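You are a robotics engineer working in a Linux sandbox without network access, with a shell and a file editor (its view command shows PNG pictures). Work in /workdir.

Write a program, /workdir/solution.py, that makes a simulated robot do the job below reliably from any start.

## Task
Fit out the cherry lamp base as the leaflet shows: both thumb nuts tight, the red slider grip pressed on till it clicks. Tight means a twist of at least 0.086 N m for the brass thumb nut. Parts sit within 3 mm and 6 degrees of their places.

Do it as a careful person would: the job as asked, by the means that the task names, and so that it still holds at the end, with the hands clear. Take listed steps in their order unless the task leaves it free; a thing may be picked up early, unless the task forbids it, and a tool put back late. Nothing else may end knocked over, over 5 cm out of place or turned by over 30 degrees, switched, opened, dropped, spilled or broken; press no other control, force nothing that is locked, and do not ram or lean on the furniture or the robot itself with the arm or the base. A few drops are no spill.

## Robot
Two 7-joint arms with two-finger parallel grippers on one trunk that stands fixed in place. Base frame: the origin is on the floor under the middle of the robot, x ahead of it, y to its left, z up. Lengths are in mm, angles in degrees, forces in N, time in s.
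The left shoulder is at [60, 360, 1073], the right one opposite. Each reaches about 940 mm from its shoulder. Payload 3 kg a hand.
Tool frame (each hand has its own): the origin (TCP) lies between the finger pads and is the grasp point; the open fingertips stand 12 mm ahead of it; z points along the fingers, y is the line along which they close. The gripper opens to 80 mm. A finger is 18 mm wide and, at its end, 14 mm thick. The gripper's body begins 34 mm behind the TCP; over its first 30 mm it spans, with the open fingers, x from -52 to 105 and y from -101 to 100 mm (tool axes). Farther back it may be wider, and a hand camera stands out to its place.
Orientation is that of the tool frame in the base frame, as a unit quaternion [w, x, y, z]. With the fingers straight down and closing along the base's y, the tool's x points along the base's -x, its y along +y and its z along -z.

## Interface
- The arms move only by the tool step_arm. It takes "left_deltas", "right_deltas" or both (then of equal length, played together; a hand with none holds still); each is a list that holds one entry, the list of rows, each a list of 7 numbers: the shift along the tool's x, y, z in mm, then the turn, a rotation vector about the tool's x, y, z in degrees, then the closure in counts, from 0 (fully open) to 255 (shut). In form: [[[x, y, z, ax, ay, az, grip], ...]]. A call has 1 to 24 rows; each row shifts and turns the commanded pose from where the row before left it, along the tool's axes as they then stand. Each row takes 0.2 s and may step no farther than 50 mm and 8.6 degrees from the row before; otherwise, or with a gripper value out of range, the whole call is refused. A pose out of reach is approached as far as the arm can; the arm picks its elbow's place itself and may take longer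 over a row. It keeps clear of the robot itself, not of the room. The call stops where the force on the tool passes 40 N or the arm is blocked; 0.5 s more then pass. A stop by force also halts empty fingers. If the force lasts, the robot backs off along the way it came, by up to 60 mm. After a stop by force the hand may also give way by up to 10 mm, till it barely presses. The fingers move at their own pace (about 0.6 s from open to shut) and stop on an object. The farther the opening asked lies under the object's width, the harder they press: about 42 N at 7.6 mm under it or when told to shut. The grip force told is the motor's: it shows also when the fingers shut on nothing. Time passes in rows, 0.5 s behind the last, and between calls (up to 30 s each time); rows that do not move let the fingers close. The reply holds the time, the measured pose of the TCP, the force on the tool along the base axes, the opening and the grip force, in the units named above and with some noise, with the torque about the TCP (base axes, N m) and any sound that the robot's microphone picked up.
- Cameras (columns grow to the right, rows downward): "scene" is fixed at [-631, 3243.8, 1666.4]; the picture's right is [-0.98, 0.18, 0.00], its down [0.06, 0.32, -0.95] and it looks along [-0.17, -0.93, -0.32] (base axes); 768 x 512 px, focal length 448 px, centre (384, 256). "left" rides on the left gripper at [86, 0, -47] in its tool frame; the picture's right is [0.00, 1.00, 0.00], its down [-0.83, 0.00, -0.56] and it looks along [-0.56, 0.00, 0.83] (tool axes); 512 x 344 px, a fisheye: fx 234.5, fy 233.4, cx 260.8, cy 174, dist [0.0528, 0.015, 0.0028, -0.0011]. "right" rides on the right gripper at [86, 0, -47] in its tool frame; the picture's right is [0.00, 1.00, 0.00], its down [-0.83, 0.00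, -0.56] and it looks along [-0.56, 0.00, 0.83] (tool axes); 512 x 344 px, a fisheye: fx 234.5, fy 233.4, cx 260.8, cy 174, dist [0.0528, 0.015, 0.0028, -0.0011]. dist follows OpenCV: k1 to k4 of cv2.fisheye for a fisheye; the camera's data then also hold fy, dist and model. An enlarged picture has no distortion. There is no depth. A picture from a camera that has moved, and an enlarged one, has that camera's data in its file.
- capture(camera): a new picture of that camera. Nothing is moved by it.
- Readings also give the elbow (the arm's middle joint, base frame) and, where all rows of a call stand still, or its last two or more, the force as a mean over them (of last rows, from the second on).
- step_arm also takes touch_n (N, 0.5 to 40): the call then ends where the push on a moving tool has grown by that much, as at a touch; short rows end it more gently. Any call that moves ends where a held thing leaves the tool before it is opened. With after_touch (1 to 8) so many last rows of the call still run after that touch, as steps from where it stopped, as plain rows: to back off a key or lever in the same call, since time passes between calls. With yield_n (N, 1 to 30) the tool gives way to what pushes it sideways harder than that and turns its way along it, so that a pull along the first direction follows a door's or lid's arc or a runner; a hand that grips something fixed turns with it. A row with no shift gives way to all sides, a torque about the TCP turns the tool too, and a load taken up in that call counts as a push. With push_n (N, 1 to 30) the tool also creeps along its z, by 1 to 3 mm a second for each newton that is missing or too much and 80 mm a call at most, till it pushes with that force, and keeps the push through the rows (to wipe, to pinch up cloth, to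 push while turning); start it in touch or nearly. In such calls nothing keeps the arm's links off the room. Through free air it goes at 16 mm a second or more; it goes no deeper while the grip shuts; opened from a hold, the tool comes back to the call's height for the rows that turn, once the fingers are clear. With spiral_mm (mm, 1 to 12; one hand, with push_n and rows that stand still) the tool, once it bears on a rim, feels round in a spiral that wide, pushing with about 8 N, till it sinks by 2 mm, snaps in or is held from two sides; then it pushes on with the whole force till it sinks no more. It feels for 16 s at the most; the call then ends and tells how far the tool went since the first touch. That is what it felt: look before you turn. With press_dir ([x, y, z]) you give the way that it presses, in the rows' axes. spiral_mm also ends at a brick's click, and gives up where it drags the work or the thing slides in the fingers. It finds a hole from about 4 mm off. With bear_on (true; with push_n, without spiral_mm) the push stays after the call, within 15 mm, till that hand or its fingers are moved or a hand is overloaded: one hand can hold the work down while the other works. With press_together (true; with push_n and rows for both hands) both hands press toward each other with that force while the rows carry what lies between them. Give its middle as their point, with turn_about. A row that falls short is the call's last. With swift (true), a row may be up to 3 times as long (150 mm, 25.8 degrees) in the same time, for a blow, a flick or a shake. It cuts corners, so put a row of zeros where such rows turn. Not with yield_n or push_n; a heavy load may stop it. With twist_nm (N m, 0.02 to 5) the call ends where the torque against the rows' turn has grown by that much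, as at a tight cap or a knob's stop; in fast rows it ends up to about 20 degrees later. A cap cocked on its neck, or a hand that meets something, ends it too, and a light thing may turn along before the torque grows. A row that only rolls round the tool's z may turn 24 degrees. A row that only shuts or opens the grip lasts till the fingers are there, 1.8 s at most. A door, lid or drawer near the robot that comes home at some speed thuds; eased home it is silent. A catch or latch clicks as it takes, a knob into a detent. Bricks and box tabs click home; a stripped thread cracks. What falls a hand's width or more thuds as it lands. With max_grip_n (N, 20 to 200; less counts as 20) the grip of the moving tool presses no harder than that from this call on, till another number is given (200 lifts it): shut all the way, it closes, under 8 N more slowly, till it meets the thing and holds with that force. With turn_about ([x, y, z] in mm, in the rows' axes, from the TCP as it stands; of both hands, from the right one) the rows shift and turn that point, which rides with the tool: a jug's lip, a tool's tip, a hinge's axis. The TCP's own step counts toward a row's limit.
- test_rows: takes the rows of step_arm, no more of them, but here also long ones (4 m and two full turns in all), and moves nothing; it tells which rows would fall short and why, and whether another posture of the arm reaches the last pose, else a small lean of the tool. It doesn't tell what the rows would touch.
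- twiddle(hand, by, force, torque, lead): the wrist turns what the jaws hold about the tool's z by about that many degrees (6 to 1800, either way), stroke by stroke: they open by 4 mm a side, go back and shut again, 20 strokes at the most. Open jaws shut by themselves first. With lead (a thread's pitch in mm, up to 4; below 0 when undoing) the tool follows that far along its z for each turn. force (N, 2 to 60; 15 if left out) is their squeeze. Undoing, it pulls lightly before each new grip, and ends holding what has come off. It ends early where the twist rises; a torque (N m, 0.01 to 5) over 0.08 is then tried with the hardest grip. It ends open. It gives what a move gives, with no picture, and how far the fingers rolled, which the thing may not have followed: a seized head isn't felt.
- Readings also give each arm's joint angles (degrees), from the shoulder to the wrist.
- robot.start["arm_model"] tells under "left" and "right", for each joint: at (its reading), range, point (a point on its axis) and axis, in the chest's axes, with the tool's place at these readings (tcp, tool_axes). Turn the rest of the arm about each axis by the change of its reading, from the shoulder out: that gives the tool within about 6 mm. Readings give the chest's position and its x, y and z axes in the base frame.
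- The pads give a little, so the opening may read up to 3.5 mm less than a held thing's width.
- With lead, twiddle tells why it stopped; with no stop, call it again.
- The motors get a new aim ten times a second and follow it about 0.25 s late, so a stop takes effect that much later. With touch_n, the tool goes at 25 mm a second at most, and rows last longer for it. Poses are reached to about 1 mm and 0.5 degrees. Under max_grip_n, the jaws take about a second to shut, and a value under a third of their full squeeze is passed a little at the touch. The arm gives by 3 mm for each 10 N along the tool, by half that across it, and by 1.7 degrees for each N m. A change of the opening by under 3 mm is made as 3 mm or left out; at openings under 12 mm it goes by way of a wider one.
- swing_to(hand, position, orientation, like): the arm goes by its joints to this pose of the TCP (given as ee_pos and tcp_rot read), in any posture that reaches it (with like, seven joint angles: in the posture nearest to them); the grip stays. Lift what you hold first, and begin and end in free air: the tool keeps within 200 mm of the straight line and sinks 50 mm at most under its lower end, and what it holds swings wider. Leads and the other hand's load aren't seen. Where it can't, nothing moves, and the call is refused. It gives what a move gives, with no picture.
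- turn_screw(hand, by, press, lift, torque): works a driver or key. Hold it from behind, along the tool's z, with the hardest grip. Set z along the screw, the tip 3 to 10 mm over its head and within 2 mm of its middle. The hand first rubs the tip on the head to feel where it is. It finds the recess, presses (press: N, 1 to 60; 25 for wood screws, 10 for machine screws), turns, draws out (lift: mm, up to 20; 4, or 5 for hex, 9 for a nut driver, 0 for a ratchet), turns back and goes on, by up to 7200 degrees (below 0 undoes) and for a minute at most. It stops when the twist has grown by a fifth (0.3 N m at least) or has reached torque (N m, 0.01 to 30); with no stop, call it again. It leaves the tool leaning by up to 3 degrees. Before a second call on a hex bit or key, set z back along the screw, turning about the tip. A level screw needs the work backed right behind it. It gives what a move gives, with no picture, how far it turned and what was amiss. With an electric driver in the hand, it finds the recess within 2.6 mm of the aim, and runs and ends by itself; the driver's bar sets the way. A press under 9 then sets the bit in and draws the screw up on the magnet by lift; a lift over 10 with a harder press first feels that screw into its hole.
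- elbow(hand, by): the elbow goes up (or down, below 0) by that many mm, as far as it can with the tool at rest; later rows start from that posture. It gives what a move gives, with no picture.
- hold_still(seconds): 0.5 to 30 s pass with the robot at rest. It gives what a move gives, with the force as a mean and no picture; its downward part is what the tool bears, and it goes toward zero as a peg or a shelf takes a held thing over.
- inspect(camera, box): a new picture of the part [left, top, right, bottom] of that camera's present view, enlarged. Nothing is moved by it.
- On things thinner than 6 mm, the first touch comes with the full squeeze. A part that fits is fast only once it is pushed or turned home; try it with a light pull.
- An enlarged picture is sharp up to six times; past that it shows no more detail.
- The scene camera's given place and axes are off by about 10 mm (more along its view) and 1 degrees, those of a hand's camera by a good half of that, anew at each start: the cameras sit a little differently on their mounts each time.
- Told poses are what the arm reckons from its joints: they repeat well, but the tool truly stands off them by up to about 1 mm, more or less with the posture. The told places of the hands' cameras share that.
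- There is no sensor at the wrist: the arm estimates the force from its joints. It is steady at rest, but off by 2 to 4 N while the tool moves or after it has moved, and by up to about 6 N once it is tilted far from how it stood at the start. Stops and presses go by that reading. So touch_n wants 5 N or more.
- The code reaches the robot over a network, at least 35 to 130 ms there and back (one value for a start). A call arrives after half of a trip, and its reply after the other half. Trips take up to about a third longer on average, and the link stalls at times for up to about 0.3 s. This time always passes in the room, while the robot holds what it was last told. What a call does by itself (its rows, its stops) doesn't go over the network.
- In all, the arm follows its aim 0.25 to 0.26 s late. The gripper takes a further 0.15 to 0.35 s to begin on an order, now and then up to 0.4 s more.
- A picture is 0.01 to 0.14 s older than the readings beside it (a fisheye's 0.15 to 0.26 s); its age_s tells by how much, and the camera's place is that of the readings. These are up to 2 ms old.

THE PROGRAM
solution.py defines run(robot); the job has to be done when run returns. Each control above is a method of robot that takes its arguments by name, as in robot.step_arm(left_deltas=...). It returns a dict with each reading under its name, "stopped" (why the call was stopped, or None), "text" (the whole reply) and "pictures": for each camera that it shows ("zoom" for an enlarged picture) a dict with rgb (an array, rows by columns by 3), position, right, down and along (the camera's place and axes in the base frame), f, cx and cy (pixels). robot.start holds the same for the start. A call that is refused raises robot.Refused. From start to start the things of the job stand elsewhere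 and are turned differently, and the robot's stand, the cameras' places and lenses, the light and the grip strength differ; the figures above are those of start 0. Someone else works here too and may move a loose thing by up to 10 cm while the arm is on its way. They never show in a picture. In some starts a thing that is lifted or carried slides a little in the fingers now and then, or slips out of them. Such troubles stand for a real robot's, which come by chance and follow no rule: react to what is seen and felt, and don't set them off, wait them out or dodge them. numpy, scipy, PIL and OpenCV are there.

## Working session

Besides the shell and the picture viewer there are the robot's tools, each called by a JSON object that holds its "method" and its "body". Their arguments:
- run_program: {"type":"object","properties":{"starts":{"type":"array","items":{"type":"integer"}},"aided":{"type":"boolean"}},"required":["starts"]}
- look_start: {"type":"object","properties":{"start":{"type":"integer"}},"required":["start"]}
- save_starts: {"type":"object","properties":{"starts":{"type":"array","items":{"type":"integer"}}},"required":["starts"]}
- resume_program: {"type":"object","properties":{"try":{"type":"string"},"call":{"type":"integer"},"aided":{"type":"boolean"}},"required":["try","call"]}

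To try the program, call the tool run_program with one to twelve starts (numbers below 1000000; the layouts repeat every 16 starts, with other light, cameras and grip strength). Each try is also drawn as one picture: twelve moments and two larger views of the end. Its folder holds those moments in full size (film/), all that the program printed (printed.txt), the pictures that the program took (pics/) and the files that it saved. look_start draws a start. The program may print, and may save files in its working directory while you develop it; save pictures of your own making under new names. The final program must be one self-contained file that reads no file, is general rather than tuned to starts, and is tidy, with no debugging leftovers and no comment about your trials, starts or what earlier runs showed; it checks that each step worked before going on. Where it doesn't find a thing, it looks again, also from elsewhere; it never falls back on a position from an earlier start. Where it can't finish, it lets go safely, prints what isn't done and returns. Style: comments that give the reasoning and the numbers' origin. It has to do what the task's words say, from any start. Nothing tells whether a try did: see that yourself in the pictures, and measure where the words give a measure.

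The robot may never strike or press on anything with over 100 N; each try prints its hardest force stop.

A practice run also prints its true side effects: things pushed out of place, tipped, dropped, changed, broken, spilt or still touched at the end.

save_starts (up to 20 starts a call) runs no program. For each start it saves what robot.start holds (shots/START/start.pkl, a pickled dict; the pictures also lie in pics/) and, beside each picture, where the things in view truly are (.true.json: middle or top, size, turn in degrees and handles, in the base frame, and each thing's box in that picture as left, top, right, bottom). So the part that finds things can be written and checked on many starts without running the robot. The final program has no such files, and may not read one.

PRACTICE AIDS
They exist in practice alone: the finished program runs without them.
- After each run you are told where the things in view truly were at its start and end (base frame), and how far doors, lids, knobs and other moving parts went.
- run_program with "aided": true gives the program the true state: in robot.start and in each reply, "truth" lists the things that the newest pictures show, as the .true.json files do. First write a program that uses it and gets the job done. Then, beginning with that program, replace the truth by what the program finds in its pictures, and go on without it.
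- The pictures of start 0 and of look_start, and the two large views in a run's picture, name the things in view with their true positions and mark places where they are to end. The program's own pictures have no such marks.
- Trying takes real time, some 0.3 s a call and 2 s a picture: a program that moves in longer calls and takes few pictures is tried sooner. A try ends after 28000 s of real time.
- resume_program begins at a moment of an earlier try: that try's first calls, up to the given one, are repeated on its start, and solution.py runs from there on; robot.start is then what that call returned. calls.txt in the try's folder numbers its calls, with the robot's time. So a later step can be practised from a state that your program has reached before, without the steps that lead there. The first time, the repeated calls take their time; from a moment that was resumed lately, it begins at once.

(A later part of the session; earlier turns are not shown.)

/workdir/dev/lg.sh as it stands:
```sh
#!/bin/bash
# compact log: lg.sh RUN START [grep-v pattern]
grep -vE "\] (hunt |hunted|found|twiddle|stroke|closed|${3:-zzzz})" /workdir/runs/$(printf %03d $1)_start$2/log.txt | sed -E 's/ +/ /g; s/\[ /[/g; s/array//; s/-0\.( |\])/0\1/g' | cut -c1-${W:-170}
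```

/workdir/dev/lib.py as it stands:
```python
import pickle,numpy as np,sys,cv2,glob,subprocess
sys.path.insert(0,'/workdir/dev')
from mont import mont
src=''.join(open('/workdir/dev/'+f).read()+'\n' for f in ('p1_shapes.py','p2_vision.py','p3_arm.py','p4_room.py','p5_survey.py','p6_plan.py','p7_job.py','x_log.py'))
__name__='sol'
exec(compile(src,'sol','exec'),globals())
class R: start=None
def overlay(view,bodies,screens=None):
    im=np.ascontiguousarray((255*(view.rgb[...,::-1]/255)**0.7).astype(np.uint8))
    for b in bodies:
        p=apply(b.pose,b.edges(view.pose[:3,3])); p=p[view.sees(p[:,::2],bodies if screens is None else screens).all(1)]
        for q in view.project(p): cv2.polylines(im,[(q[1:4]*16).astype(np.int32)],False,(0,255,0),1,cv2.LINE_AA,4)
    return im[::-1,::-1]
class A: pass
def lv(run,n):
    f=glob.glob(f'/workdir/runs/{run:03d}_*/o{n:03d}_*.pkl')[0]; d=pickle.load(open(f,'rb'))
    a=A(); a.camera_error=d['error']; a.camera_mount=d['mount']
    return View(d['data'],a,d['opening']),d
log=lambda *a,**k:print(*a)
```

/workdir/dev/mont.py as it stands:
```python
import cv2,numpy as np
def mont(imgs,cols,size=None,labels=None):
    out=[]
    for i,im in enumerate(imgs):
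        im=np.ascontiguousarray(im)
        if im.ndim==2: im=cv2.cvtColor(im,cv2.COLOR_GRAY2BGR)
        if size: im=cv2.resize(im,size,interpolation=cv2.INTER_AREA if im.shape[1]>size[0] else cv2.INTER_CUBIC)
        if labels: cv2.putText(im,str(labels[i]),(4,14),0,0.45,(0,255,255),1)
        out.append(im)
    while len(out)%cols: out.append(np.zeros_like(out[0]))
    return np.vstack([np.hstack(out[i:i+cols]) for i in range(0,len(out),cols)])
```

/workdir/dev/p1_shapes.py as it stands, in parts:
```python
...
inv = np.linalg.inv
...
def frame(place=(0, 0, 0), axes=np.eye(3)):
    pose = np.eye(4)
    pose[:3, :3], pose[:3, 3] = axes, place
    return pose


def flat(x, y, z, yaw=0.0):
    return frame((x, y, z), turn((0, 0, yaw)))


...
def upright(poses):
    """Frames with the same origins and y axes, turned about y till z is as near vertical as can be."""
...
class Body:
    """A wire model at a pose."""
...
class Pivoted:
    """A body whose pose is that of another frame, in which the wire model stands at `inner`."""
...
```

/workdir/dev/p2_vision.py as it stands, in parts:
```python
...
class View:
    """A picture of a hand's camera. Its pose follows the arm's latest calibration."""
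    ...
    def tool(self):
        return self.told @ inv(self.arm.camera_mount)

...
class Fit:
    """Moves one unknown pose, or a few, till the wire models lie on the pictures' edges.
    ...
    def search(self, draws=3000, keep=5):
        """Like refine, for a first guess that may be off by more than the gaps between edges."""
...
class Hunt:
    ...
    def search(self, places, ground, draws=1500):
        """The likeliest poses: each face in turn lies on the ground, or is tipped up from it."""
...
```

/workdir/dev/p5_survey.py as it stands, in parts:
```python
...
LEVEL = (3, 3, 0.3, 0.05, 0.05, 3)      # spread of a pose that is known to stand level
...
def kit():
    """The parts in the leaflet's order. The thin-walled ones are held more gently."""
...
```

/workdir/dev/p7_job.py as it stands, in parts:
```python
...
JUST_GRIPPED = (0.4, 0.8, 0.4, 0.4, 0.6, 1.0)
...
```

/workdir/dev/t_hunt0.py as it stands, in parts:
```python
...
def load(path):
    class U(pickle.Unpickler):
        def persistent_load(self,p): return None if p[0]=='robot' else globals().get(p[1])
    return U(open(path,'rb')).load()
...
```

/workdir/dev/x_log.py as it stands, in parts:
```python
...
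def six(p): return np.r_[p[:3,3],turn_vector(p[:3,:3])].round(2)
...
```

{"method": "run_program", "body": {"starts": [34,37,39,41,43,44,45,46,47]}}

```text
start 34: the program ran to its end; ended at 3475 s after 1431 calls; force stops 0; side effects: none; picture: runs/038_start34/film.png
truly, at the start (base frame, mm): cherry lamp base middle [811.0, -231.0, 785.0], turned -83.0 degrees; pocket liner middle [844.0, 46.0, 753.0], turned 101.0 degrees; dimmer module middle [623.0, 6.0, 760.0], turned 74.0 degrees; dimmer insert middle [589.0, -130.0, 745.0], turned -35.0 degrees; stepped switch plate middle [792.0, -462.0, 756.0], turned 0.0 degrees; pierced dome middle [568.0, -324.0, 758.0], turned 24.0 degrees; brass thumb nut middle [639.0, -194.0, 745.0], turned 15.0 degrees; brass thumb nut middle [656.0, -454.0, 745.0], turned -132.0 degrees; slider grip middle [625.0, -496.0, 746.0], turned 99.0 degrees; dusting brush middle [662.0, 110.0, 775.0], turned -90.0 degrees; small buffing block middle [587.0, 150.0, 758.0], turned -84.0 degrees; filler wax stick middle [652.0, 170.0, 771.0], turned -90.0 degrees; sealed polish flask middle [712.0, 165.0, 776.0], turned -90.0 degrees; sealed wax pot middle [787.0, 160.0, 757.0], turned -90.0 degrees
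truly, at the end (base frame, mm): cherry lamp base middle [811.0, -231.0, 785.0], turned -83.0 degrees; pocket liner middle [785.0, -234.0, 769.0], turned -83.0 degrees; dimmer module middle [623.0, 6.0, 760.0], turned 74.0 degrees; dimmer insert middle [589.0, -130.0, 745.0], turned -35.0 degrees; stepped switch plate middle [792.0, -462.0, 756.0], turned 0.0 degrees; pierced dome middle [568.0, -324.0, 758.0], turned 24.0 degrees; brass thumb nut middle [639.0, -194.0, 745.0], turned 15.0 degrees; brass thumb nut middle [656.0, -454.0, 745.0], turned -132.0 degrees; slider grip middle [625.0, -496.0, 746.0], turned 99.0 degrees
Setback: the pocket liner has slipped out of the fingers.
Setback: the pocket liner is not to be seen.
Setback: the pocket liner is not to be seen.
Setback: the pocket liner is not to be seen.
Setback: no hand has the room and the reach to take the pocket liner.
Setback: the pocket liner is not to be seen.
Setback: the pocket liner is not to be seen.
Setback: the pocket liner is not to be seen.
Not done: pocket liner, dimmer module, dimmer insert, switch plate, thumb nut, thumb nut, slider grip, pierced dome.

start 37: the program ran to its end; ended at 789 s after 380 calls; force stops 0; side effects: none; picture: runs/038_start37/film.png
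truly, at the start (base frame, mm): cherry lamp base middle [841.0, -190.0, 785.0], turned -92.0 degrees; pocket liner middle [794.0, 37.0, 753.0], turned 43.0 degrees; dimmer module middle [672.0, -20.0, 760.0], turned -29.0 degrees; dimmer insert middle [683.0, -118.0, 745.0], turned -134.0 degrees; stepped switch plate middle [842.0, -412.0, 756.0], turned 0.0 degrees; pierced dome middle [695.0, -432.0, 758.0], turned 160.0 degrees; brass thumb nut middle [635.0, -190.0, 745.0], turned 18.0 degrees; brass thumb nut middle [658.0, -312.0, 745.0], turned -138.0 degrees; slider grip middle [722.0, -206.0, 746.0], turned -102.0 degrees; dusting brush middle [712.0, 160.0, 775.0], turned -90.0 degrees; filler wax stick middle [702.0, 220.0, 771.0], turned -90.0 degrees; sealed polish flask middle [762.0, 215.0, 776.0], turned -90.0 degrees; small buffing block middle [637.0, 200.0, 758.0], turned -84.0 degrees; sealed wax pot middle [837.0, 210.0, 757.0], turned -90.0 degrees; care caddy middle [761.0, 375.0, 755.0], turned -90.0 degrees
truly, at the end (base frame, mm): cherry lamp base middle [839.0, -191.0, 785.0], turned -92.0 degrees; pocket liner middle [814.0, -191.0, 769.0], turned 88.0 degrees; dimmer module middle [813.0, -191.0, 783.0], turned 88.0 degrees; dimmer insert middle [813.0, -190.0, 791.0], turned -92.0 degrees; stepped switch plate middle [814.0, -190.0, 790.0], turned 88.0 degrees; pierced dome middle [889.0, -192.0, 804.0], turned 159.0 degrees; brass thumb nut middle [814.0, -144.0, 799.0], turned -82.0 degrees; brass thumb nut middle [812.0, -236.0, 799.0], turned -100.0 degrees; slider grip middle [813.0, -191.0, 804.0], turned -91.0 degrees
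The lamp base is fitted out.

start 39: the program ran to its end; ended at 972 s after 438 calls; force stops 0; side effects: none; picture: runs/038_start39/film.png
truly, at the start (base frame, mm): cherry lamp base middle [746.0, -162.0, 785.0], turned -92.0 degrees; pocket liner middle [584.0, -29.0, 753.0], turned -168.0 degrees; dimmer module middle [810.0, 84.0, 760.0], turned -97.0 degrees; dimmer insert middle [659.0, -460.0, 745.0], turned 41.0 degrees; stepped switch plate middle [792.0, -409.0, 756.0], turned 6.0 degrees; pierced dome middle [589.0, -234.0, 758.0], turned -33.0 degrees; brass thumb nut middle [751.0, 6.0, 745.0], turned 87.0 degrees; brass thumb nut middle [675.0, -398.0, 745.0], turned -67.0 degrees; slider grip middle [566.0, -90.0, 746.0], turned -141.0 degrees; small buffing block middle [587.0, 200.0, 758.0], turned -84.0 degrees; dusting brush middle [662.0, 160.0, 775.0], turned -90.0 degrees; filler wax stick middle [652.0, 220.0, 771.0], turned -90.0 degrees; sealed polish flask middle [712.0, 215.0, 776.0], turned -90.0 degrees
truly, at the end (base frame, mm): cherry lamp base middle [746.0, -163.0, 785.0], turned -93.0 degrees; pocket liner middle [720.0, -162.0, 769.0], turned -93.0 degrees; dimmer module middle [719.0, -162.0, 783.0], turned -93.0 degrees; dimmer insert middle [719.0, -162.0, 791.0], turned -93.0 degrees; stepped switch plate middle [719.0, -163.0, 790.0], turned 87.0 degrees; pierced dome middle [795.0, -166.0, 804.0], turned -36.0 degrees; brass thumb nut middle [717.0, -208.0, 799.0], turned -155.0 degrees; brass thumb nut middle [722.0, -116.0, 799.0], turned -19.0 degrees; slider grip middle [719.0, -162.0, 804.0], turned -93.0 degrees
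Setback: the right arm was stopped on its way: stopped (right hand): the held thing left the tool; the commanded pose is now the measured one.
The lamp base is fitted out.

start 41: the program ran to its end; ended at 1073 s after 600 calls; force stops 0; side effects: none; picture: runs/038_start41/film.png
truly, at the start (base frame, mm): cherry lamp base middle [763.0, -189.0, 785.0], turned -89.0 degrees; pocket liner middle [858.0, 10.0, 753.0], turned 128.0 degrees; dimmer module middle [663.0, 14.0, 760.0], turned -28.0 degrees; dimmer insert middle [593.0, -112.0, 745.0], turned 132.0 degrees; stepped switch plate middle [790.0, -411.0, 756.0], turned -1.0 degrees; pierced dome middle [644.0, -379.0, 758.0], turned -75.0 degrees; brass thumb nut middle [595.0, -262.0, 745.0], turned 98.0 degrees; slider grip middle [788.0, 44.0, 746.0], turned -162.0 degrees; small buffing block middle [587.0, 200.0, 758.0], turned -84.0 degrees; dusting brush middle [662.0, 160.0, 775.0], turned -90.0 degrees; filler wax stick middle [652.0, 220.0, 771.0], turned -90.0 degrees; sealed polish flask middle [712.0, 215.0, 776.0], turned -90.0 degrees; sealed wax pot middle [787.0, 210.0, 757.0], turned -90.0 degrees
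truly, at the end (base frame, mm): cherry lamp base middle [762.0, -189.0, 785.0], turned -89.0 degrees; pocket liner middle [736.0, -190.0, 769.0], turned 91.0 degrees; dimmer module middle [736.0, -191.0, 783.0], turned -89.0 degrees; dimmer insert middle [736.0, -192.0, 791.0], turned 91.0 degrees; stepped switch plate middle [737.0, -191.0, 790.0], turned -89.0 degrees; pierced dome middle [812.0, -188.0, 804.0], turned -73.0 degrees; brass thumb nut middle [737.0, -236.0, 799.0], turned 154.0 degrees; brass thumb nut middle [735.0, -144.0, 799.0], turned 142.0 degrees; slider grip middle [736.0, -191.0, 804.0], turned -88.0 degrees
The lamp base is fitted out.

start 43: the program ran to its end; ended at 4289 s after 1988 calls; force stops 0; side effects: none; picture: runs/038_start43/film.png
truly, at the start (base frame, mm): cherry lamp base middle [772.0, -190.0, 785.0], turned -90.0 degrees; pocket liner middle [761.0, 131.0, 753.0], turned 176.0 degrees; dimmer module middle [771.0, 15.0, 760.0], turned -143.0 degrees; dimmer insert middle [880.0, 117.0, 745.0], turned -66.0 degrees; stepped switch plate middle [792.0, -412.0, 756.0], turned 0.0 degrees; pierced dome middle [613.0, -343.0, 758.0], turned -161.0 degrees; brass thumb nut middle [602.0, -178.0, 745.0], turned 70.0 degrees; brass thumb nut middle [885.0, -322.0, 745.0], turned 45.0 degrees; slider grip middle [636.0, -253.0, 746.0], turned -78.0 degrees; dusting brush middle [662.0, 160.0, 775.0], turned -90.0 degrees; filler wax stick middle [652.0, 220.0, 771.0], turned -90.0 degrees; small buffing block middle [587.0, 200.0, 758.0], turned -84.0 degrees; sealed polish flask middle [712.0, 215.0, 776.0], turned -90.0 degrees; sealed wax pot middle [787.0, 210.0, 757.0], turned -90.0 degrees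; care caddy middle [711.0, 375.0, 755.0], turned -90.0 degrees
truly, at the end (base frame, mm): cherry lamp base middle [769.0, -190.0, 785.0], turned -91.0 degrees; dimmer module middle [744.0, -190.0, 783.0], turned 89.0 degrees; dimmer insert middle [743.0, -191.0, 791.0], turned -91.0 degrees; stepped switch plate middle [744.0, -190.0, 790.0], turned -91.0 degrees; pierced dome middle [613.0, -343.0, 758.0], turned -161.0 degrees; brass thumb nut middle [744.0, -143.0, 799.0], turned 115.0 degrees; brass thumb nut middle [742.0, -235.0, 799.0], turned 78.0 degrees; slider grip middle [636.0, -253.0, 746.0], turned -78.0 degrees
Setback: the dimmer module does not go into its place.
Setback: the thumb nut is not seen to sit in its place.
Setback: no hand has the room and the reach to take the thumb nut.
Setback: no hand has the room and the reach to take the thumb nut.
Setback: no hand has the room and the reach to take the thumb nut.
Setback: the fingers closed to 0.0 mm on the thumb nut, not to 10.7.
Setback: the fingers closed to 0.0 mm on the thumb nut, not to 10.7.
Setback: no hand has the room and the reach to take the thumb nut.
Setback: the fingers closed to 0.0 mm on the thumb nut, not to 10.7.
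Not done: thumb nut, slider grip, pierced dome.

start 44: the program ran to its end; ended at 386 s after 317 calls; force stops 0; side effects: none; picture: runs/038_start44/film.png
truly, at the start (base frame, mm): cherry lamp base middle [750.0, -203.0, 785.0], turned -84.0 degrees; pocket liner middle [714.0, 90.0, 753.0], turned 65.0 degrees; dimmer module middle [591.0, 68.0, 760.0], turned 79.0 degrees; dimmer insert middle [879.0, 103.0, 745.0], turned 126.0 degrees; stepped switch plate middle [791.0, -415.0, 756.0], turned -4.0 degrees; pierced dome middle [585.0, -275.0, 758.0], turned 42.0 degrees; brass thumb nut middle [589.0, -19.0, 745.0], turned 100.0 degrees; brass thumb nut middle [754.0, -484.0, 745.0], turned -73.0 degrees; slider grip middle [850.0, -32.0, 746.0], turned 84.0 degrees; dusting brush middle [662.0, 160.0, 775.0], turned -90.0 degrees; filler wax stick middle [652.0, 220.0, 771.0], turned -90.0 degrees; sealed polish flask middle [712.0, 215.0, 776.0], turned -90.0 degrees; small buffing block middle [587.0, 200.0, 758.0], turned -84.0 degrees; sealed wax pot middle [787.0, 210.0, 757.0], turned -90.0 degrees; care caddy middle [711.0, 375.0, 755.0], turned -90.0 degrees
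truly, at the end (base frame, mm): cherry lamp base middle [750.0, -203.0, 785.0], turned -84.0 degrees; pocket liner middle [724.0, -206.0, 769.0], turned 96.0 degrees; dimmer module middle [724.0, -206.0, 783.0], turned -84.0 degrees; dimmer insert middle [724.0, -205.0, 791.0], turned -84.0 degrees; stepped switch plate middle [726.0, -209.0, 802.0], turned -83.0 degrees; pierced dome middle [585.0, -275.0, 758.0], turned 42.0 degrees; brass thumb nut middle [589.0, -19.0, 745.0], turned 100.0 degrees; brass thumb nut middle [754.0, -484.0, 745.0], turned -73.0 degrees; slider grip middle [850.0, -32.0, 746.0], turned 84.0 degrees
Setback: the switch plate does not go into its place.
Setback: there is no free place for the switch plate.
Setback: there is no free place for the switch plate.
Setback: there is no free place for the switch plate.
Setback: there is no free place for the switch plate.
Setback: there is no free place for the switch plate.
Setback: there is no free place for the switch plate.
Setback: there is no free place for the switch plate.
Setback: there is no free place for the switch plate.
Not done: switch plate, thumb nut, thumb nut, slider grip, pierced dome.

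start 45: the program ran to its end; ended at 818 s after 408 calls; force stops 0; side effects: none; picture: runs/038_start45/film.png
truly, at the start (base frame, mm): cherry lamp base middle [757.0, 320.0, 785.0], turned -43.0 degrees; pocket liner middle [506.0, 294.0, 753.0], turned -18.0 degrees; dimmer module middle [554.0, 472.0, 760.0], turned -85.0 degrees; dimmer insert middle [427.0, 398.0, 745.0], turned -119.0 degrees; stepped switch plate middle [922.0, 198.0, 756.0], turned 45.0 degrees; pierced dome middle [838.0, 48.0, 758.0], turned -150.0 degrees; brass thumb nut middle [733.0, 163.0, 745.0], turned -168.0 degrees; brass thumb nut middle [768.0, 114.0, 745.0], turned 43.0 degrees; slider grip middle [661.0, 119.0, 746.0], turned -11.0 degrees; dusting brush middle [426.0, 511.0, 775.0], turned -45.0 degrees; small buffing block middle [344.0, 486.0, 758.0], turned -39.0 degrees; filler wax stick middle [376.0, 546.0, 771.0], turned -45.0 degrees; sealed polish flask middle [422.0, 585.0, 776.0], turned -45.0 degrees; sealed wax pot middle [479.0, 634.0, 757.0], turned -45.0 degrees
truly, at the end (base frame, mm): cherry lamp base middle [756.0, 319.0, 785.0], turned -43.0 degrees; pocket liner middle [737.0, 300.0, 769.0], turned -43.0 degrees; dimmer module middle [738.0, 300.0, 783.0], turned 137.0 degrees; dimmer insert middle [738.0, 300.0, 791.0], turned 137.0 degrees; stepped switch plate middle [738.0, 300.0, 790.0], turned -43.0 degrees; pierced dome middle [789.0, 355.0, 804.0], turned -88.0 degrees; brass thumb nut middle [771.0, 269.0, 799.0], turned -130.0 degrees; brass thumb nut middle [704.0, 332.0, 799.0], turned 62.0 degrees; slider grip middle [738.0, 300.0, 804.0], turned -43.0 degrees; dusting brush middle [426.0, 511.0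, 775.0], turned -45.0 degrees; filler wax stick middle [376.0, 546.0, 771.0], turned -45.0 degrees; sealed polish flask middle [422.0, 585.0, 776.0], turned -45.0 degrees; small buffing block middle [344.0, 486.0, 758.0], turned -39.0 degrees; sealed wax pot middle [479.0, 634.0, 757.0], turned -45.0 degrees; care caddy middle [308.0, 697.0, 755.0], turned -45.0 degrees
The lamp base is fitted out.

start 46: the program ran to its end; ended at 984 s after 537 calls; force stops 0; side effects: none; picture: runs/038_start46/film.png
truly, at the start (base frame, mm): cherry lamp base middle [751.0, -193.0, 785.0], turned -85.0 degrees; pocket liner middle [821.0, 13.0, 753.0], turned 2.0 degrees; dimmer module middle [722.0, 67.0, 760.0], turned -75.0 degrees; dimmer insert middle [574.0, -2.0, 745.0], turned -84.0 degrees; stepped switch plate middle [792.0, -415.0, 756.0], turned 6.0 degrees; pierced dome middle [575.0, -212.0, 758.0], turned -176.0 degrees; brass thumb nut middle [764.0, -371.0, 745.0], turned 84.0 degrees; brass thumb nut middle [649.0, -507.0, 745.0], turned -170.0 degrees; slider grip middle [664.0, -413.0, 746.0], turned 104.0 degrees; dusting brush middle [662.0, 160.0, 775.0], turned -90.0 degrees; small buffing block middle [587.0, 200.0, 758.0], turned -84.0 degrees; filler wax stick middle [652.0, 220.0, 771.0], turned -90.0 degrees; sealed polish flask middle [712.0, 215.0, 776.0], turned -90.0 degrees; sealed wax pot middle [787.0, 210.0, 757.0], turned -90.0 degrees
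truly, at the end (base frame, mm): cherry lamp base middle [750.0, -193.0, 785.0], turned -84.0 degrees; dimmer module middle [724.0, -196.0, 783.0], turned 95.0 degrees; dimmer insert middle [724.0, -195.0, 791.0], turned -85.0 degrees; stepped switch plate middle [725.0, -195.0, 790.0], turned -85.0 degrees; pierced dome middle [800.0, -188.0, 804.0], turned -166.0 degrees; brass thumb nut middle [729.0, -241.0, 799.0], turned -132.0 degrees; brass thumb nut middle [720.0, -150.0, 799.0], turned -66.0 degrees; slider grip middle [724.0, -196.0, 804.0], turned 95.0 degrees
Setback: the fingers closed to 0.0 mm on the dimmer insert, not to 34.4.
The lamp base is fitted out.

start 47: the program ran to its end; ended at 1977 s after 1117 calls; force stops 0; side effects: none; picture: runs/038_start47/film.png
truly, at the start (base frame, mm): cherry lamp base middle [772.0, -163.0, 785.0], turned -90.0 degrees; pocket liner middle [719.0, 83.0, 753.0], turned -172.0 degrees; dimmer module middle [603.0, 86.0, 760.0], turned -168.0 degrees; dimmer insert middle [586.0, -177.0, 745.0], turned 46.0 degrees; stepped switch plate middle [792.0, -412.0, 756.0], turned 0.0 degrees; pierced dome middle [607.0, -321.0, 758.0], turned 137.0 degrees; brass thumb nut middle [897.0, -281.0, 745.0], turned -118.0 degrees; slider grip middle [658.0, -122.0, 746.0], turned -74.0 degrees; small buffing block middle [587.0, 200.0, 758.0], turned -84.0 degrees; dusting brush middle [662.0, 160.0, 775.0], turned -90.0 degrees; filler wax stick middle [652.0, 220.0, 771.0], turned -90.0 degrees; sealed polish flask middle [712.0, 215.0, 776.0], turned -90.0 degrees; sealed wax pot middle [787.0, 210.0, 757.0], turned -90.0 degrees
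truly, at the end (base frame, mm): cherry lamp base middle [772.0, -165.0, 785.0], turned -89.0 degrees; dimmer module middle [747.0, -167.0, 783.0], turned 91.0 degrees; dimmer insert middle [748.0, -166.0, 791.0], turned -89.0 degrees; stepped switch plate middle [747.0, -167.0, 790.0], turned -89.0 degrees; pierced dome middle [607.0, -321.0, 758.0], turned 137.0 degrees; brass thumb nut middle [745.0, -120.0, 799.0], turned -115.0 degrees; brass thumb nut middle [582.0, -158.0, 745.0], turned 74.0 degrees; slider grip middle [658.0, -122.0, 746.0], turned -74.0 degrees
Setback: the thumb nut is not seen to sit in its place.
Setback: the right hand was stopped on its way up: stopped in row 3 (right hand): the force on the tool changed by as much as was asked; the commanded pose now lies on the row's line, as far along as the tool got.
Setback: the thumb nut does not go into its place.
Setback: the thumb nut does not go into its place.
Setback: the thumb nut does not go into its place.
Setback: the thumb nut does not go into its place.
Setback: the thumb nut does not go into its place.
Setback: the thumb nut does not go into its place.
Not done: thumb nut, thumb nut, slider grip, pierced dome.
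```

```bash
cd /workdir/dev; W=200 ./lg.sh 38 34 | head -24; grep "\] hunt " ../runs/038_start34/log.txt | head -14 | cut -c1-120; echo; W=200 ./lg.sh 38 44 | tail -42 | head -36
```

```text
[56 c53] plan pocket liner left merit 8.4 w 67.0 cost 0.0 at [0 -2. 32.] leans 17 17 yaws 10 0 clear [12. 12.] elbow [0. 0.] to (([762., 12.]), 0)
[88 c58] sight pocket liner 0.45 [0.49 1.2 -0.29 0 0. 0.26] #1
[94 c63] down [-0.1 0.6 0.5] [1.1, 0.1, 1.1]
[96 c66] load pocket liner 0.54 [0.18 0.12 0.3 0.06 -0.54 -0.2 ] 65.6 #2
[102 c71] load pocket liner 0.63 [0.11 0 0.08 0. -0.11 -0.06] 65.6 #3
[110 c78] down [-0.2 0.4 0.6] [-0.3, 1.8, 1.8]
[114 c81] plan pocket liner right merit 10.9 w 42.6 cost 0.0 at [0. 0. 30.] leans 0 0 yaws 90 -83 clear [12. 3.] elbow [0. 0.] to seat
[124 c86] sight pocket liner 0.45 [-1.32 -0.42 -0.2 -0.01 0 0.3 ] #4
[130 c91] down [0. 0.3 -0.2] [-0.6, -0.8, 0.2]
[132 c94] load pocket liner 0.51 [0.38 -0.33 0.13 0.01 0.16 -0.13] 41.8 #5
[142 c100] load pocket liner 0.53 [0.24 0.01 -3.76 -0.03 -0.04 0. ] 41.5 #6
[142 c101] base 0.63 [-0.03 0.07 0. 0. 0 -0.01] #7
[145 c103] STOP: step_arm stopped in row 4 (right hand): the held thing left the tool; the commanded pose is now the
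[145 c103] down [0.4 -0.5 20.9] [-0.7, 0.2, -0.5]
[146 c104] checkpoint TROUBLE the pocket liner has slipped out of the fingers
[167 c120] result pocket liner 0
[308 c217] result pocket liner 0
[358 c232] result pocket liner 0
[409 c247] result pocket liner 0
[459 c262] result pocket liner 0
[509 c277] result pocket liner 0
[559 c292] result pocket liner 0
[614 c309] result pocket liner 0
[663 c324] result pocket liner 0
[167 c120] hunt pocket liner 0.29 10 [ 782.1  -168.33  759.5     6.31   -1.08   96.37] 6 True False
[167 c120] hunt pocket liner 0.21 -9 [ 856.22 -184.98  804.92  -90.37  -88.99   67.88] 114 True False
[167 c120] hunt pocket liner 0.18 -11 [ 784.68 -161.95  760.      4.82  -11.52   99.21] 11 True False
[167 c120] hunt pocket liner 0.2 -15 [ 776.82 -170.63  771.03  -25.41   -9.86  -83.5 ] 25 True False
[167 c120] hunt pocket liner 0.24 -2 [ 780.82 -167.33  761.51   -4.57    8.81  -81.35] 9 True False
[167 c120] hunt pocket liner 0.27 5 [ 784.16 -169.27  758.44   -1.33    0.05   95.84] 1 True False
[167 c120] hunt pocket liner 0.24 -2 [ 857.24 -187.18  803.04   97.8   -72.63  -54.81] 114 True False
[167 c120] hunt pocket liner 0.23 -4 [ 778.77 -160.77  793.2   125.3  -120.44   29.06] 161 True False
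[167 c120] hunt pocket liner 0.2 -13 [ 775.03 -169.62  768.59    7.7    25.7    87.68] 24 True False
[167 c120] hunt pocket liner 0.2 -15 [ 776.82 -170.29  767.39  -21.32   -5.56  -83.08] 20 True False
[167 c120] hunt pocket liner 0.23 -4 [ 779.47 -160.84  792.04  122.16 -120.08   23.76] 163 True False
[167 c120] hunt pocket liner 0.19 -13 [ 775.98 -168.44  764.94   14.26   16.78   94.6 ] 20 True False
[308 c217] hunt pocket liner 0.18 -15 [ 869.63 -267.24  801.16   81.68  -79.83  -51.59] 108 True False
[308 c217] hunt pocket liner 0.18 -17 [ 867.69 -271.08  808.18   86.64  -74.31  -57.3 ] 107 True False

[246 c188] base 0.7 [-0.09 0.02 0 0 0 -0.08] #17
[258 c200] down [-0.3 -0.1 0.2] [-0.3, 1.0, 0.4]
[263 c205] check dimmer insert 0.81 [-0.68 -0.16 0.54 -0.05 0.04 0.14] True #18
[263 c205] checkpoint dimmer insert
[263 c205] plan switch plate right merit 10.9 w 61.5 cost 0.0 at [0. 0. 15.] leans 0 0 yaws -4 -84 clear [12. 3.] elbow [0. 0.] to seat
[270 c209] sight switch plate 0.67 [-0.07 0.3 0.51 -0.01 -0.01 -0.03] #19
[277 c214] down [-0.5 -0.3 -0.4] [-1.1, -0.6, 0.9]
[280 c217] load switch plate 0.46 [0.3 -0.03 0.16 -0.21 -0.16 -0.02] 61.8 #20
[287 c222] load switch plate 0.41 [0.09 0.15 2.13 0.1 0.25 -0.1 ] 61.8 #21
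[287 c223] base 0.67 [-0.1 0.19 0. 0. 0 0.06] #22
[294 c229] down [-0.3 0. 14.9] [-1.2, 0.0, 6.5]
[297 c232] load switch plate 0.37 [0.01 0.06 0.13 0.02 0.14 0.08] 61.8 #23
[300 c236] down [0.2 0. 15.2] [-0.5, -0.3, 2.3]
[303 c239] load switch plate 0.36 [-0.02 0.03 0.03 0.02 0.16 -0.01] 61.8 #24
[307 c243] down [0.6 0.1 15.1] [-1.1, 0.9, 2.3]
[309 c246] load switch plate 0.36 [-0.04 0.09 0.03 0.01 0.05 0.1 ] 61.8 #25
[313 c250] down [0.3 0.2 15.1] [-1.0, 0.3, 4.4]
[315 c253] load switch plate 0.39 [0.33 -0.14 -1.06 -0.06 -0.86 0. ] 61.8 #26
[320 c258] down [0.2 0 14. ] [-0.3, -0.5, 4.3]
[322 c261] load switch plate 0.45 [0.32 0.02 -0.48 -0.01 -0.32 -0.21] 61.8 #27
[326 c266] down [-0.1 -0.1 13.8] [-1.1, 0.4, 3.2]
[329 c269] load switch plate 0.46 [0.14 -0.02 0.12 -0.02 -0.48 -0.07] 61.8 #28
[334 c274] down [0.1 -0.3 13.9] [-1.1, -0.8, 3.8]
[336 c277] load switch plate 0.46 [0.04 0.01 -0.15 -0.02 -0.21 -0.05] 61.8 #29
[340 c282] down [0.1 0.1 13.9] [-0.8, 0.6, 2.4]
[343 c285] load switch plate 0.48 [0.11 0.03 -0.12 -0.03 -0.15 -0.16] 61.8 #30
[348 c291] down [0.1 -0.4 13.4] [0.3, -0.3, 4.7]
[351 c294] load switch plate 0.47 [0.06 -0.02 0.07 -0.06 -0.57 0.03] 61.8 #31
[355 c299] down [-0.7 -0.2 14.1] [-0.9, 1.0, 2.8]
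[358 c302] load switch plate 0.48 [0.04 0.02 -0.06 -0.01 -0.3 -0.02] 61.8 #32
[362 c307] down [0. -0.9 13.9] [-2.0, 1.5, 3.3]
[364 c310] load switch plate 0.49 [0.05 -0.02 -0.06 0 -0.23 -0.07] 61.8 #33
[364 c310] checkpoint TROUBLE the switch plate does not go into its place
[368 c312] checkpoint TROUBLE there is no free place for the switch plate
[368 c312] checkpoint TROUBLE there is no free place for the switch plate
[368 c312] checkpoint TROUBLE there is no free place for the switch plate
```

```bash
cd /workdir/dev; cat mo.py; python mo.py 38:44:19,20,21,22,23,33
```

```text
import sys,glob,cv2
from mont import mont
fs=[]
for a in sys.argv[1:]:
    r,s,ns=a.split(':')
    fs+=[glob.glob(f'/workdir/runs/{int(r):03d}_start{s}/o{int(n):03d}_*.jpg')[0] for n in ns.split(',')]
cols=4 if len(fs)>6 else 3
cv2.imwrite('/workdir/dev/v.png',mont([cv2.imread(f) for f in fs],cols,(380,380) if cols==4 else (480,480),[f.split('/')[-2][4:]+' '+f.split('/')[-1][:-4] for f in fs]))
```

View /workdir/dev/v.png

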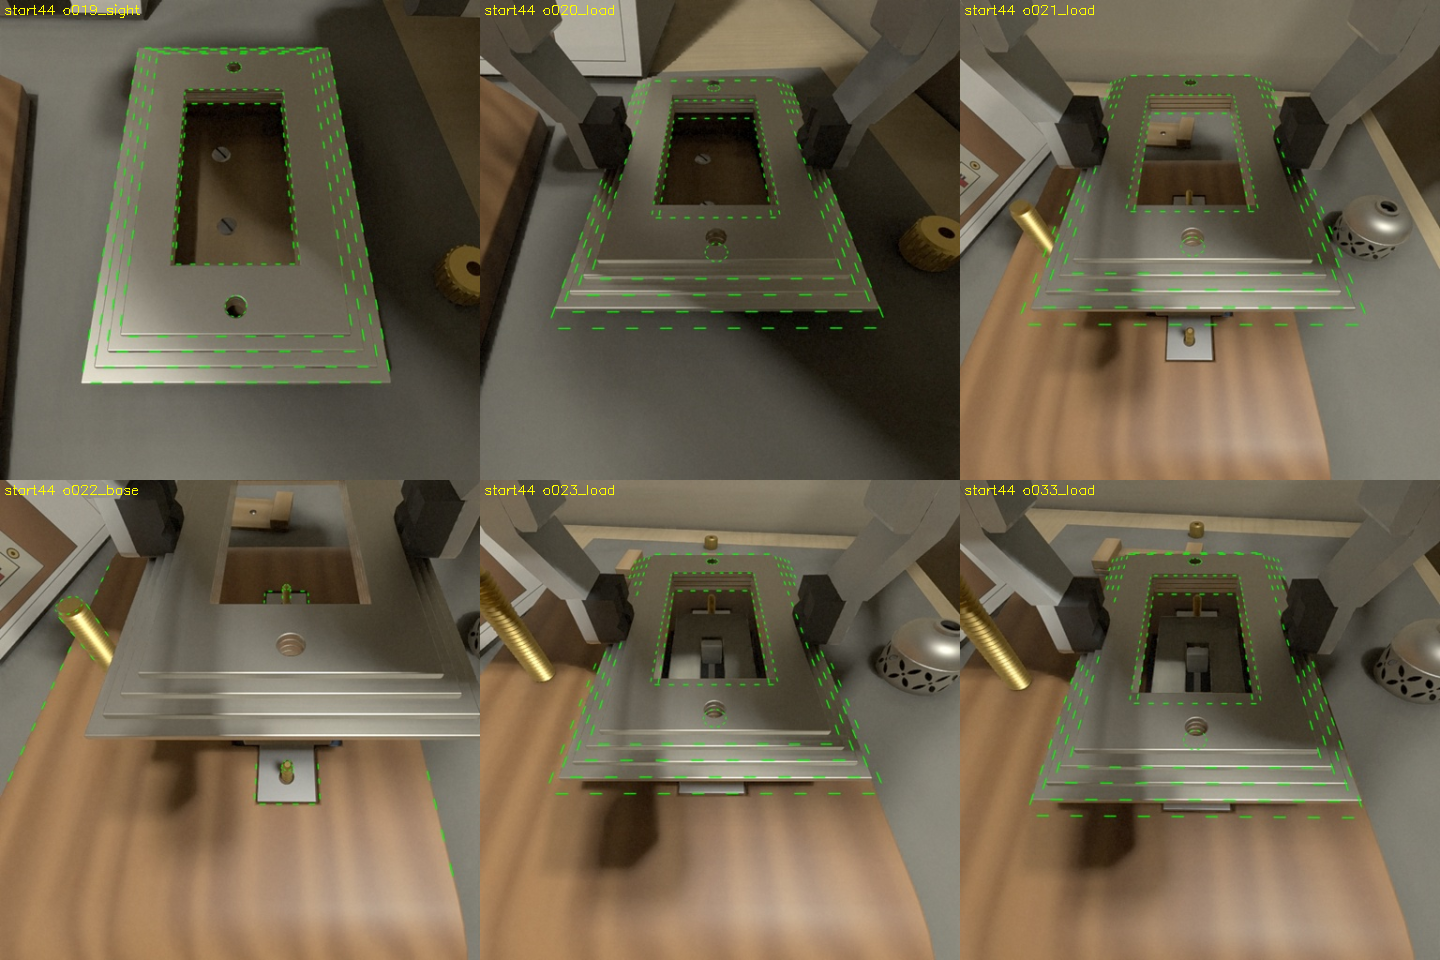

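```bash
cd /workdir/dev; cat > t9.py <<'E'
from lib import *
def lv2(run,s,n):
    f=glob.glob(f'/workdir/runs/{run:03d}_start{s}/o{n:03d}_*.pkl')[0]; d=pickle.load(open(f,'rb'))
    a=A(); a.camera_error=d['error']; a.camera_mount=d['mount']
    return View(d['data'],a,d['opening']),d
if sys.argv[0].endswith('t9.py'):
    part=kit()[3]
    v,d=lv2(38,44,19); P=d['poses'][0]; print('sight',six(P), six(v.tool))
    seen=Body(part.shape,flat(*P[:3,3],-4)); print(Fit([v],[(seen,LEVEL)]).search(),six(seen.pose)); S=seen.pose
    v,d=lv2(38,44,20); print(six(v.tool), six(d['poses'][0]))
    for spread in (JUST_GRIPPED,(3,0.8,0.4,0.4,0.6,1),(3,0.8,3,0.4,4,1),(0.4,0.8,3,0.4,4,1)):
        pads=upright(v.tool@frame((0,0,8))); seen=Pivoted(part.shape,pads,inv(pads)@S)
        print(spread,round(Fit([v],[(seen,spread)]).search(),2),six(inv(pads)@seen.pose))
E
python t9.py; sed -n 215,232p ../runs/038_start44/calls.txt | cut -c1-220; sed -n 208,215p ../runs/038_start44/calls.txt | cut -c1-220
```

```text
sight [ 792.47 -416.29  753.23   -0.01   -0.01   -0.03] [ 793.21 -416.4   832.54    6.93  179.76    0.3 ]
0.6787926476867725 [ 792.41 -416.29  753.38   -0.     -0.01   -4.34]
[ 792.37 -415.88  767.84    6.9   179.81    0.3 ] [ 792.68 -415.9   760.     -0.03   -0.16   -4.41]
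(0.4, 0.8, 0.4, 0.4, 0.6, 1.0) 0.46 [ 0.24  0.35  0.38 -0.22 -0.11 -0.05]
(3, 0.8, 0.4, 0.4, 0.6, 1) 0.61 [ 5.57  0.34  0.33 -0.11 -0.09 -0.03]
(3, 0.8, 3, 0.4, 4, 1) 0.61 [ 5.5   0.34  0.45 -0.12 -0.14 -0.01]
(0.4, 0.8, 3, 0.4, 4, 1) 0.47 [ 0.22  0.35  0.47 -0.21 -0.16 -0.05]
215 278.4 s step_arm
216 279.6 s hold_still
217 279.7 s inspect
218 281.2 s step_arm
219 283.0 s step_arm
220 286.1 s swing_to
221 287.4 s hold_still
222 287.5 s inspect
223 287.8 s inspect
224 289.7 s step_arm
225 291.1 s step_arm
226 291.9 s step_arm
227 292.8 s step_arm
228 293.6 s step_arm
229 294.4 s step_arm
230 295.6 s step_arm
231 296.9 s hold_still
232 297.0 s inspect
208 270.0 s hold_still
209 270.1 s inspect
210 272.7 s step_arm
211 274.2 s step_arm
212 275.0 s step_arm
213 275.8 s step_arm
214 276.6 s step_arm
215 278.4 s step_arm
```

```bash
cd /workdir/dev; W=200 ./lg.sh 38 43 | grep -n "" | sed -n '14,32p' | cut -c1-180; echo ...; grep -vE "\] (hunt |hunted|found)" ../runs/038_start43/log.txt | sed -E 's/ +/ /g' | grep -B32 -A6 -m1 "not seen to sit" | cut -c1-180
```

```text
14:[161 c123] check pocket liner 0.43 [0. -0.31 0.42 0.1 0.13 -0.28] True #8
15:[161 c123] checkpoint pocket liner
16:[161 c123] plan dimmer module right merit 8.6 w 24.1 cost 0.0 at [-2. 0. 37.] leans 17 17 yaws 37 90 clear [12. 5.] elbow [0. 0.] to seat
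17:[167 c127] sight dimmer module 0.67 [-0.54 0.31 0.09 0. 0. -0.01] #9
18:[174 c132] down [0.2 -0.1 0.3] [0.1, -0.4, -3.1]
19:[176 c135] load dimmer module 0.7 [0.08 -0.14 0.31 -0.02 0.36 -0.01] 24.1 #10
20:[182 c140] load dimmer module 0.65 [0.05 -0.07 0.53 0.01 -0.55 0.01] 24.1 #11
21:[182 c141] base 0.64 [0.25 -0.46 -0.01 0 0 0.09] #12
22:[198 c159] down [0.1 0.3 2.7] [-0.6, -1.0, 1.3]
23:[200 c162] load dimmer module 0.55 [-0.07 -0.01 -0.36 0 0.65 -0.06] 24.1 #13
24:[207 c171] down [0.2 -0.1 13.6] [-0.2, -0.6, -2.3]
25:[210 c174] load dimmer module 0.58 [0.04 0.01 0.29 0.02 -0.42 0.01] 24.1 #14
26:[222 c190] down [-0.2 0.4 3.1] [0.5, 0.5, -2.6]
27:[224 c193] load dimmer module 0.57 [-0.08 0. -0.59 0.01 0.69 0.01] 24.1 #15
28:[225 c194] down [0.2 0.6 25.5] [-1.2, 0.6, -2.0]
29:[228 c197] load dimmer module 0.62 [0.03 0.02 0.57 0.03 -0.68 0.03] 24.1 #16
30:[229 c198] down [0.2 0.2 25.8] [-1.3, 0.7, -1.7]
31:[231 c201] load dimmer module 0.6 [0.03 0. 0.02 0.04 -0.04 -0.01] 24.1 #17
32:[233 c203] down [0.8 0. 24.1] [-0.2, 0.3, -2.2]
...
[536 c418] twiddle 720.0 None [-0.7 -0. 17.7] 1260
[585 c419] twiddle 720.0 None [-1.1 -0.4 15.5] 540
[623 c420] twiddle 420.0 None [-0.6 -0. 15. ] 120
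[638 c421] twiddle 64.0 the twist at the wrist rose to the torque asked for [-0.8 -0.5 15. ] 56
[650 c422] twiddle 2.0 the twist at the wrist rose to the torque asked for [-0.8 -0.5 15. ] 54
[653 c424] stroke 15.0 27.9
[658 c429] check thumb nut 0.7 [ 0.12 -0.73 1.07 1.03 0.33 -0. ] True #46
[658 c429] checkpoint thumb nut
[658 c429] plan thumb nut right merit 7.6 w 15.8 cost 0.7905694150420949 at [ 1. 0. 14.] leans 10 10 yaws 0 -15 clear [ 8. 12.] elbow [0. 0.] to (array([ 662., -426.]), 0)
[674 c434] sight thumb nut 0.7 [ 0.13 0.29 -0.01 0. -0. 0. ] #47
[680 c439] down [-0.2 0. -0.5] [-0.2, -0.8, -1.4]
[681 c440] closed 15.0 15.8 28.1
[682 c442] load thumb nut 0.66 [ 0.21 -0.13 0.73 0. 0.06 0. ] 15.0 #48
[689 c447] load thumb nut 0.82 [-0.02 -0. -0.02 -0. -0.02 0. ] 15.0 #49
[696 c454] down [-0.3 0. 0.9] [-0.6, -0.2, 1.0]
[701 c457] plan thumb nut right merit 14.4 w 15.8 cost 0.0 at [ 0. 0. 13.] leans 0 0 yaws 0 60 clear [12. 12.] elbow [0. 0.] to seat
[704 c461] sight thumb nut 0.71 [-0.24 0.03 0. -0. -0. -0. ] #50
[710 c466] down [ 0.5 -0.1 0.3] [-0.1, -0.4, -1.5]
[711 c467] closed 14.7 15.8 27.4
[712 c469] load thumb nut 0.9 [ 0.17 -0.15 0.35 0. 0.02 0. ] 14.7 #51
[719 c474] load thumb nut 0.9 [-0. 0. 0.04 0. 0.12 -0. ] 14.7 #52
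[719 c475] base 0.63 [ 0.06 -0.6 -0. -0. -0. 0.31] #53
[726 c481] down [-0.3 0.1 2.1] [-1.8, 0.0, 2.7]
[732 c483] pull 0.0 [5.1, 0.3, -5.9]
[749 c489] down [ 0.1 0.2 -0.4] [-1.3, -0.4, -1.0]
[799 c490] twiddle 720.0 None [-1.4 0. 16.8] 1260
[848 c491] twiddle 720.0 None [-2. 0.1 15.3] 540
[889 c492] twiddle 420.0 None [-2.6 0.9 14.9] 120
[911 c493] twiddle 32.0 the twist at the wrist rose to the torque asked for [-2.9 1.1 14.9] 88
[923 c494] twiddle 2.0 the twist at the wrist rose to the torque asked for [-2.9 0.8 14.9] 86
[926 c496] stroke 15.0 28.0
[931 c501] check thumb nut 0.62 [-0.83 -0.99 -2.6 1.13 -0.76 0. ] True #54
[931 c501] checkpoint TROUBLE the thumb nut is not seen to sit in its place
[950 c514] result thumb nut 0
[1082 c611] result thumb nut 0
[1132 c626] result thumb nut 27 0.68 [ 691.15 -256.31 746.45 81.64 -0.22 160.11] 54
[1132 c626] checkpoint TROUBLE no hand has the room and the reach to take the thumb nut
[1185 c641] result thumb nut 0
[1316 c738] result thumb nut 0
```

```bash
cd /workdir/dev; W=200 ./lg.sh 38 43 | grep -n "" | sed -n '33,62p' | cut -c1-150; echo;  grep -vE "\] (hunt |hunted|found)" ../runs/038_start47/log.txt | sed -E 's/ +/ /g' | grep -B24 -A22 -m1 "not seen to sit" | cut -c1-170; python mo.py 38:43:46,53,54,12,13,14
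```

```text
33:[235 c206] load dimmer module 0.6 [0.02 0 0.04 0.05 -0.04 0.01] 24.1 #18
34:[237 c208] down [0. -0.1 24.1] [-0.6, 0.1, -2.3]
35:[240 c211] load dimmer module 0.62 [0.04 0 0.01 0.04 -0.05 0.02] 24.1 #19
36:[241 c212] down [-0.4 1. 25.9] [1.2, -1.5, -3.3]
37:[243 c215] load dimmer module 0.61 [-0.01 0 -0.09 0.03 0.12 0.01] 24.1 #20
38:[244 c216] down [0.7 1.1 25.8] [0.1, -1.0, -3.6]
39:[246 c219] load dimmer module 0.61 [0.02 0. -0.01 0.02 -0.02 0.01] 24.1 #21
40:[248 c221] down [0. 0.1 24.8] [0.2, -1.0, -2.3]
41:[250 c224] load dimmer module 0.6 [0. 0 0.01 0.01 -0.02 0.01] 24.1 #22
42:[252 c225] down [-0.3 0.6 25.9] [0.7, -0.1, -2.7]
43:[254 c228] load dimmer module 0.6 [0.02 0. 0. 0.03 -0.02 0.01] 24.1 #23
44:[254 c228] checkpoint TROUBLE the dimmer module does not go into its place
45:[270 c239] down [0.2 -0.1 1. ] [-0.1, -0.8, -0.4]
46:[274 c242] plan dimmer module right merit 10.9 w 24.1 cost 0.0 at [0. 0. 36.] leans 0 0 yaws 0 -90 clear [12. 3.] elbow [0. 0.] to seat
47:[278 c246] sight dimmer module 0.65 [0.76 -0.36 0.09 0. 0 -0.28] #24
48:[284 c251] down [0.3 0.1 0.4] [-1.5, -0.8, -2.1]
49:[286 c254] load dimmer module 0.6 [-0.01 -0.08 0.34 0.06 -0.08 -0.04] 24.5 #25
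50:[293 c259] load dimmer module 0.64 [-0.07 -0.09 0.03 0.09 0.01 0.01] 24.5 #26
51:[293 c260] base 0.64 [-0.08 0.46 0 0. 0. -0.11] #27
52:[308 c278] down [0.1 0.1 -0.1] [-0.8, -0.9, -1.9]
53:[312 c283] check dimmer module 0.63 [-0.18 0.28 0.35 -0.13 0.16 -0.13] True #28
54:[312 c283] checkpoint dimmer module
55:[312 c283] plan dimmer insert left merit 3.1 w 34.4 cost 1.118033988749895 at [9. 0. 16.] leans 33 33 yaws 114 60 clear [8. 12.] elbow [0. 0.] to (
56:[331 c289] sight dimmer insert 0.77 [-0.89 -2.21 0.12 0. 0. -0.07] #29
57:[338 c294] down [0 0.1 -0.5] [-0.8, -1.5, 2.4]
58:[341 c297] load dimmer insert 0.7 [-0.28 0.07 0.17 0.03 0.06 0.11] 33.9 #30
59:[346 c302] load dimmer insert 0.7 [0.08 -0.07 0.21 0.02 0.28 -0.11] 33.9 #31
60:[354 c309] down [0.5 0.2 0.9] [-0.4, 0.0, 3.7]
61:[358 c312] plan dimmer insert right merit 10.9 w 34.4 cost 0.0 at [0. 0. 14.] leans 0 0 yaws 60 90 clear [12. 3.] elbow [0. 0.] to seat
62:[367 c317] sight dimmer insert 0.71 [-0.51 2.3 0.15 0 0. 0.2 ] #32

[286 c271] plan thumb nut right merit 1.3 w 15.8 cost 3.118033988749895 at [-7. 0. 17.] leans 12 12 yaws 0 0 clear [ 3. 12.] elbow [0. 0.] to (array([ 672., -377.]), 0)
[302 c275] sight thumb nut 0.68 [ 0.29 0.37 0.04 0. -0. 0. ] #23
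[308 c280] down [-0.2 -0.4 0.4] [-1.7, -0.8, 0.3]
[309 c281] closed 14.4 15.8 36.4
[310 c283] load thumb nut 0.16 [ 0. -0.16 -0. -0. 0.01 -0. ] 14.4 #24
[317 c288] load thumb nut 0.86 [-0.01 -0.01 0.99 0. -0.47 -0. ] 14.4 #25
[324 c295] down [-0.6 -0.1 1.3] [-1.9, 0.2, 1.9]
[328 c298] plan thumb nut right merit 14.4 w 15.8 cost 0.0 at [ 0. 0. 13.] leans 0 0 yaws 15 60 clear [12. 12.] elbow [0. 0.] to seat
[332 c302] sight thumb nut 0.64 [-0.57 0.11 0.01 0. -0. -0. ] #26
[338 c307] down [-0.4 -0.5 0.6] [0.4, -1.5, -1.5]
[339 c308] closed 14.8 15.8 35.5
[340 c310] load thumb nut 0.86 [ 0.36 0.05 0.66 -0. -0.02 -0. ] 14.8 #27
[346 c315] load thumb nut 0.9 [-0.01 -0. 0.06 -0. -0.15 0. ] 14.8 #28
[346 c316] base 0.56 [-0.55 -0.45 0. -0. 0. -0.11] #29
[352 c322] down [ 0.3 -0.3 1.8] [-1.8, -1.5, 2.2]
[358 c324] pull 0.0 [2.3, 2.8, -4.7]
[383 c330] down [-0.2 0.1 -0.1] [0.4, -2.1, 0.1]
[433 c331] twiddle 720.0 None [ 0.5 -2.7 17.4] 1260
[482 c332] twiddle 720.0 None [ 1.2 -2.9 15. ] 540
[522 c333] twiddle 420.0 None [ 0.9 -3.4 14.6] 120
[545 c334] twiddle 64.0 the twist at the wrist rose to the torque asked for [ 1.1 -2.9 15. ] 56
[556 c335] twiddle 1.0 the twist at the wrist rose to the torque asked for [ 1.3 -3. 15. ] 55
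[560 c337] stroke 15.0 36.0
[565 c342] check thumb nut 0.64 [ 1.37 -0.47 3.31 -0.23 1.23 -0. ] True #30
[565 c342] checkpoint TROUBLE the thumb nut is not seen to sit in its place
[583 c355] result thumb nut 37 0.49 [ 745.95 -119.24 795.57 0. 0. -89.95] 0
[583 c355] plan thumb nut right merit 10.9 w 15.8 cost 2.0 at [ 0. 0. 16.] leans 0 0 yaws -75 30 clear [ 8. 12.] elbow [0. 0.] to seat
[625 c362] sight thumb nut 0.69 [-0.06 0.56 -0.01 -0. 0. 0. ] #35
[631 c367] down [ 0.3 -0.1 0.5] [0.5, -2.8, 0.4]
[632 c368] closed 14.6 15.8 36.2
[633 c370] load thumb nut 0.79 [-0.03 -0.02 -0.12 0. 0.05 -0. ] 14.6 #36
[634 c371] STOP: step_arm stopped in row 3 (right hand): the force on the tool changed by as much as was asked; the 
[636 c372] checkpoint TROUBLE the right hand was stopped on its way up: stopped in row 3 (right hand): the force on the tool changed by as much as was asked; the commande
[655 c388] result thumb nut 0
[786 c486] result thumb nut 37 0.5 [ 888.11 -223.85 740.3 0. 0. -88.59] 0
[786 c486] plan thumb nut right merit -12.4 w 15.8 cost 2.790569415042095 at [ 4. 0. 17.] leans 12 12 yaws -179 15 clear [ 0. 12.] elbow [0. 0.] to (array([ 672., -377.])
[819 c490] sight thumb nut 0.73 [-1.15 -0.08 0.02 0. 0. 0. ] #41
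[826 c495] down [0.4 0.2 0.6] [-0.4, -1.4, -0.6]
[827 c496] closed 14.6 15.8 36.2
[828 c498] load thumb nut 0.75 [-0.02 -0.13 0.1 -0.01 -0.05 0. ] 14.6 #42
[837 c504] load thumb nut 0.77 [-0.05 0.06 0.02 -0.01 -0.37 -0. ] 14.6 #43
[844 c511] down [-0.4 0.4 -0.1] [0.8, -1.4, 1.7]
[848 c514] plan thumb nut right merit 14.2 w 15.8 cost 0.0 at [ 0. 0. 13.] leans 0 0 yaws 15 91 clear [12. 12.] elbow [0. 0.] to seat
[852 c518] sight thumb nut 0.65 [-1.78 0.52 0.01 -0. -0. 0. ] #44
[858 c523] down [0.2 0.1 0.3] [0.0, -1.5, 0.7]
[859 c524] closed 14.8 15.8 35.8
[860 c526] load thumb nut 0.86 [0.46 0.09 0.79 0. 0.03 0. ] 14.8 #45
```

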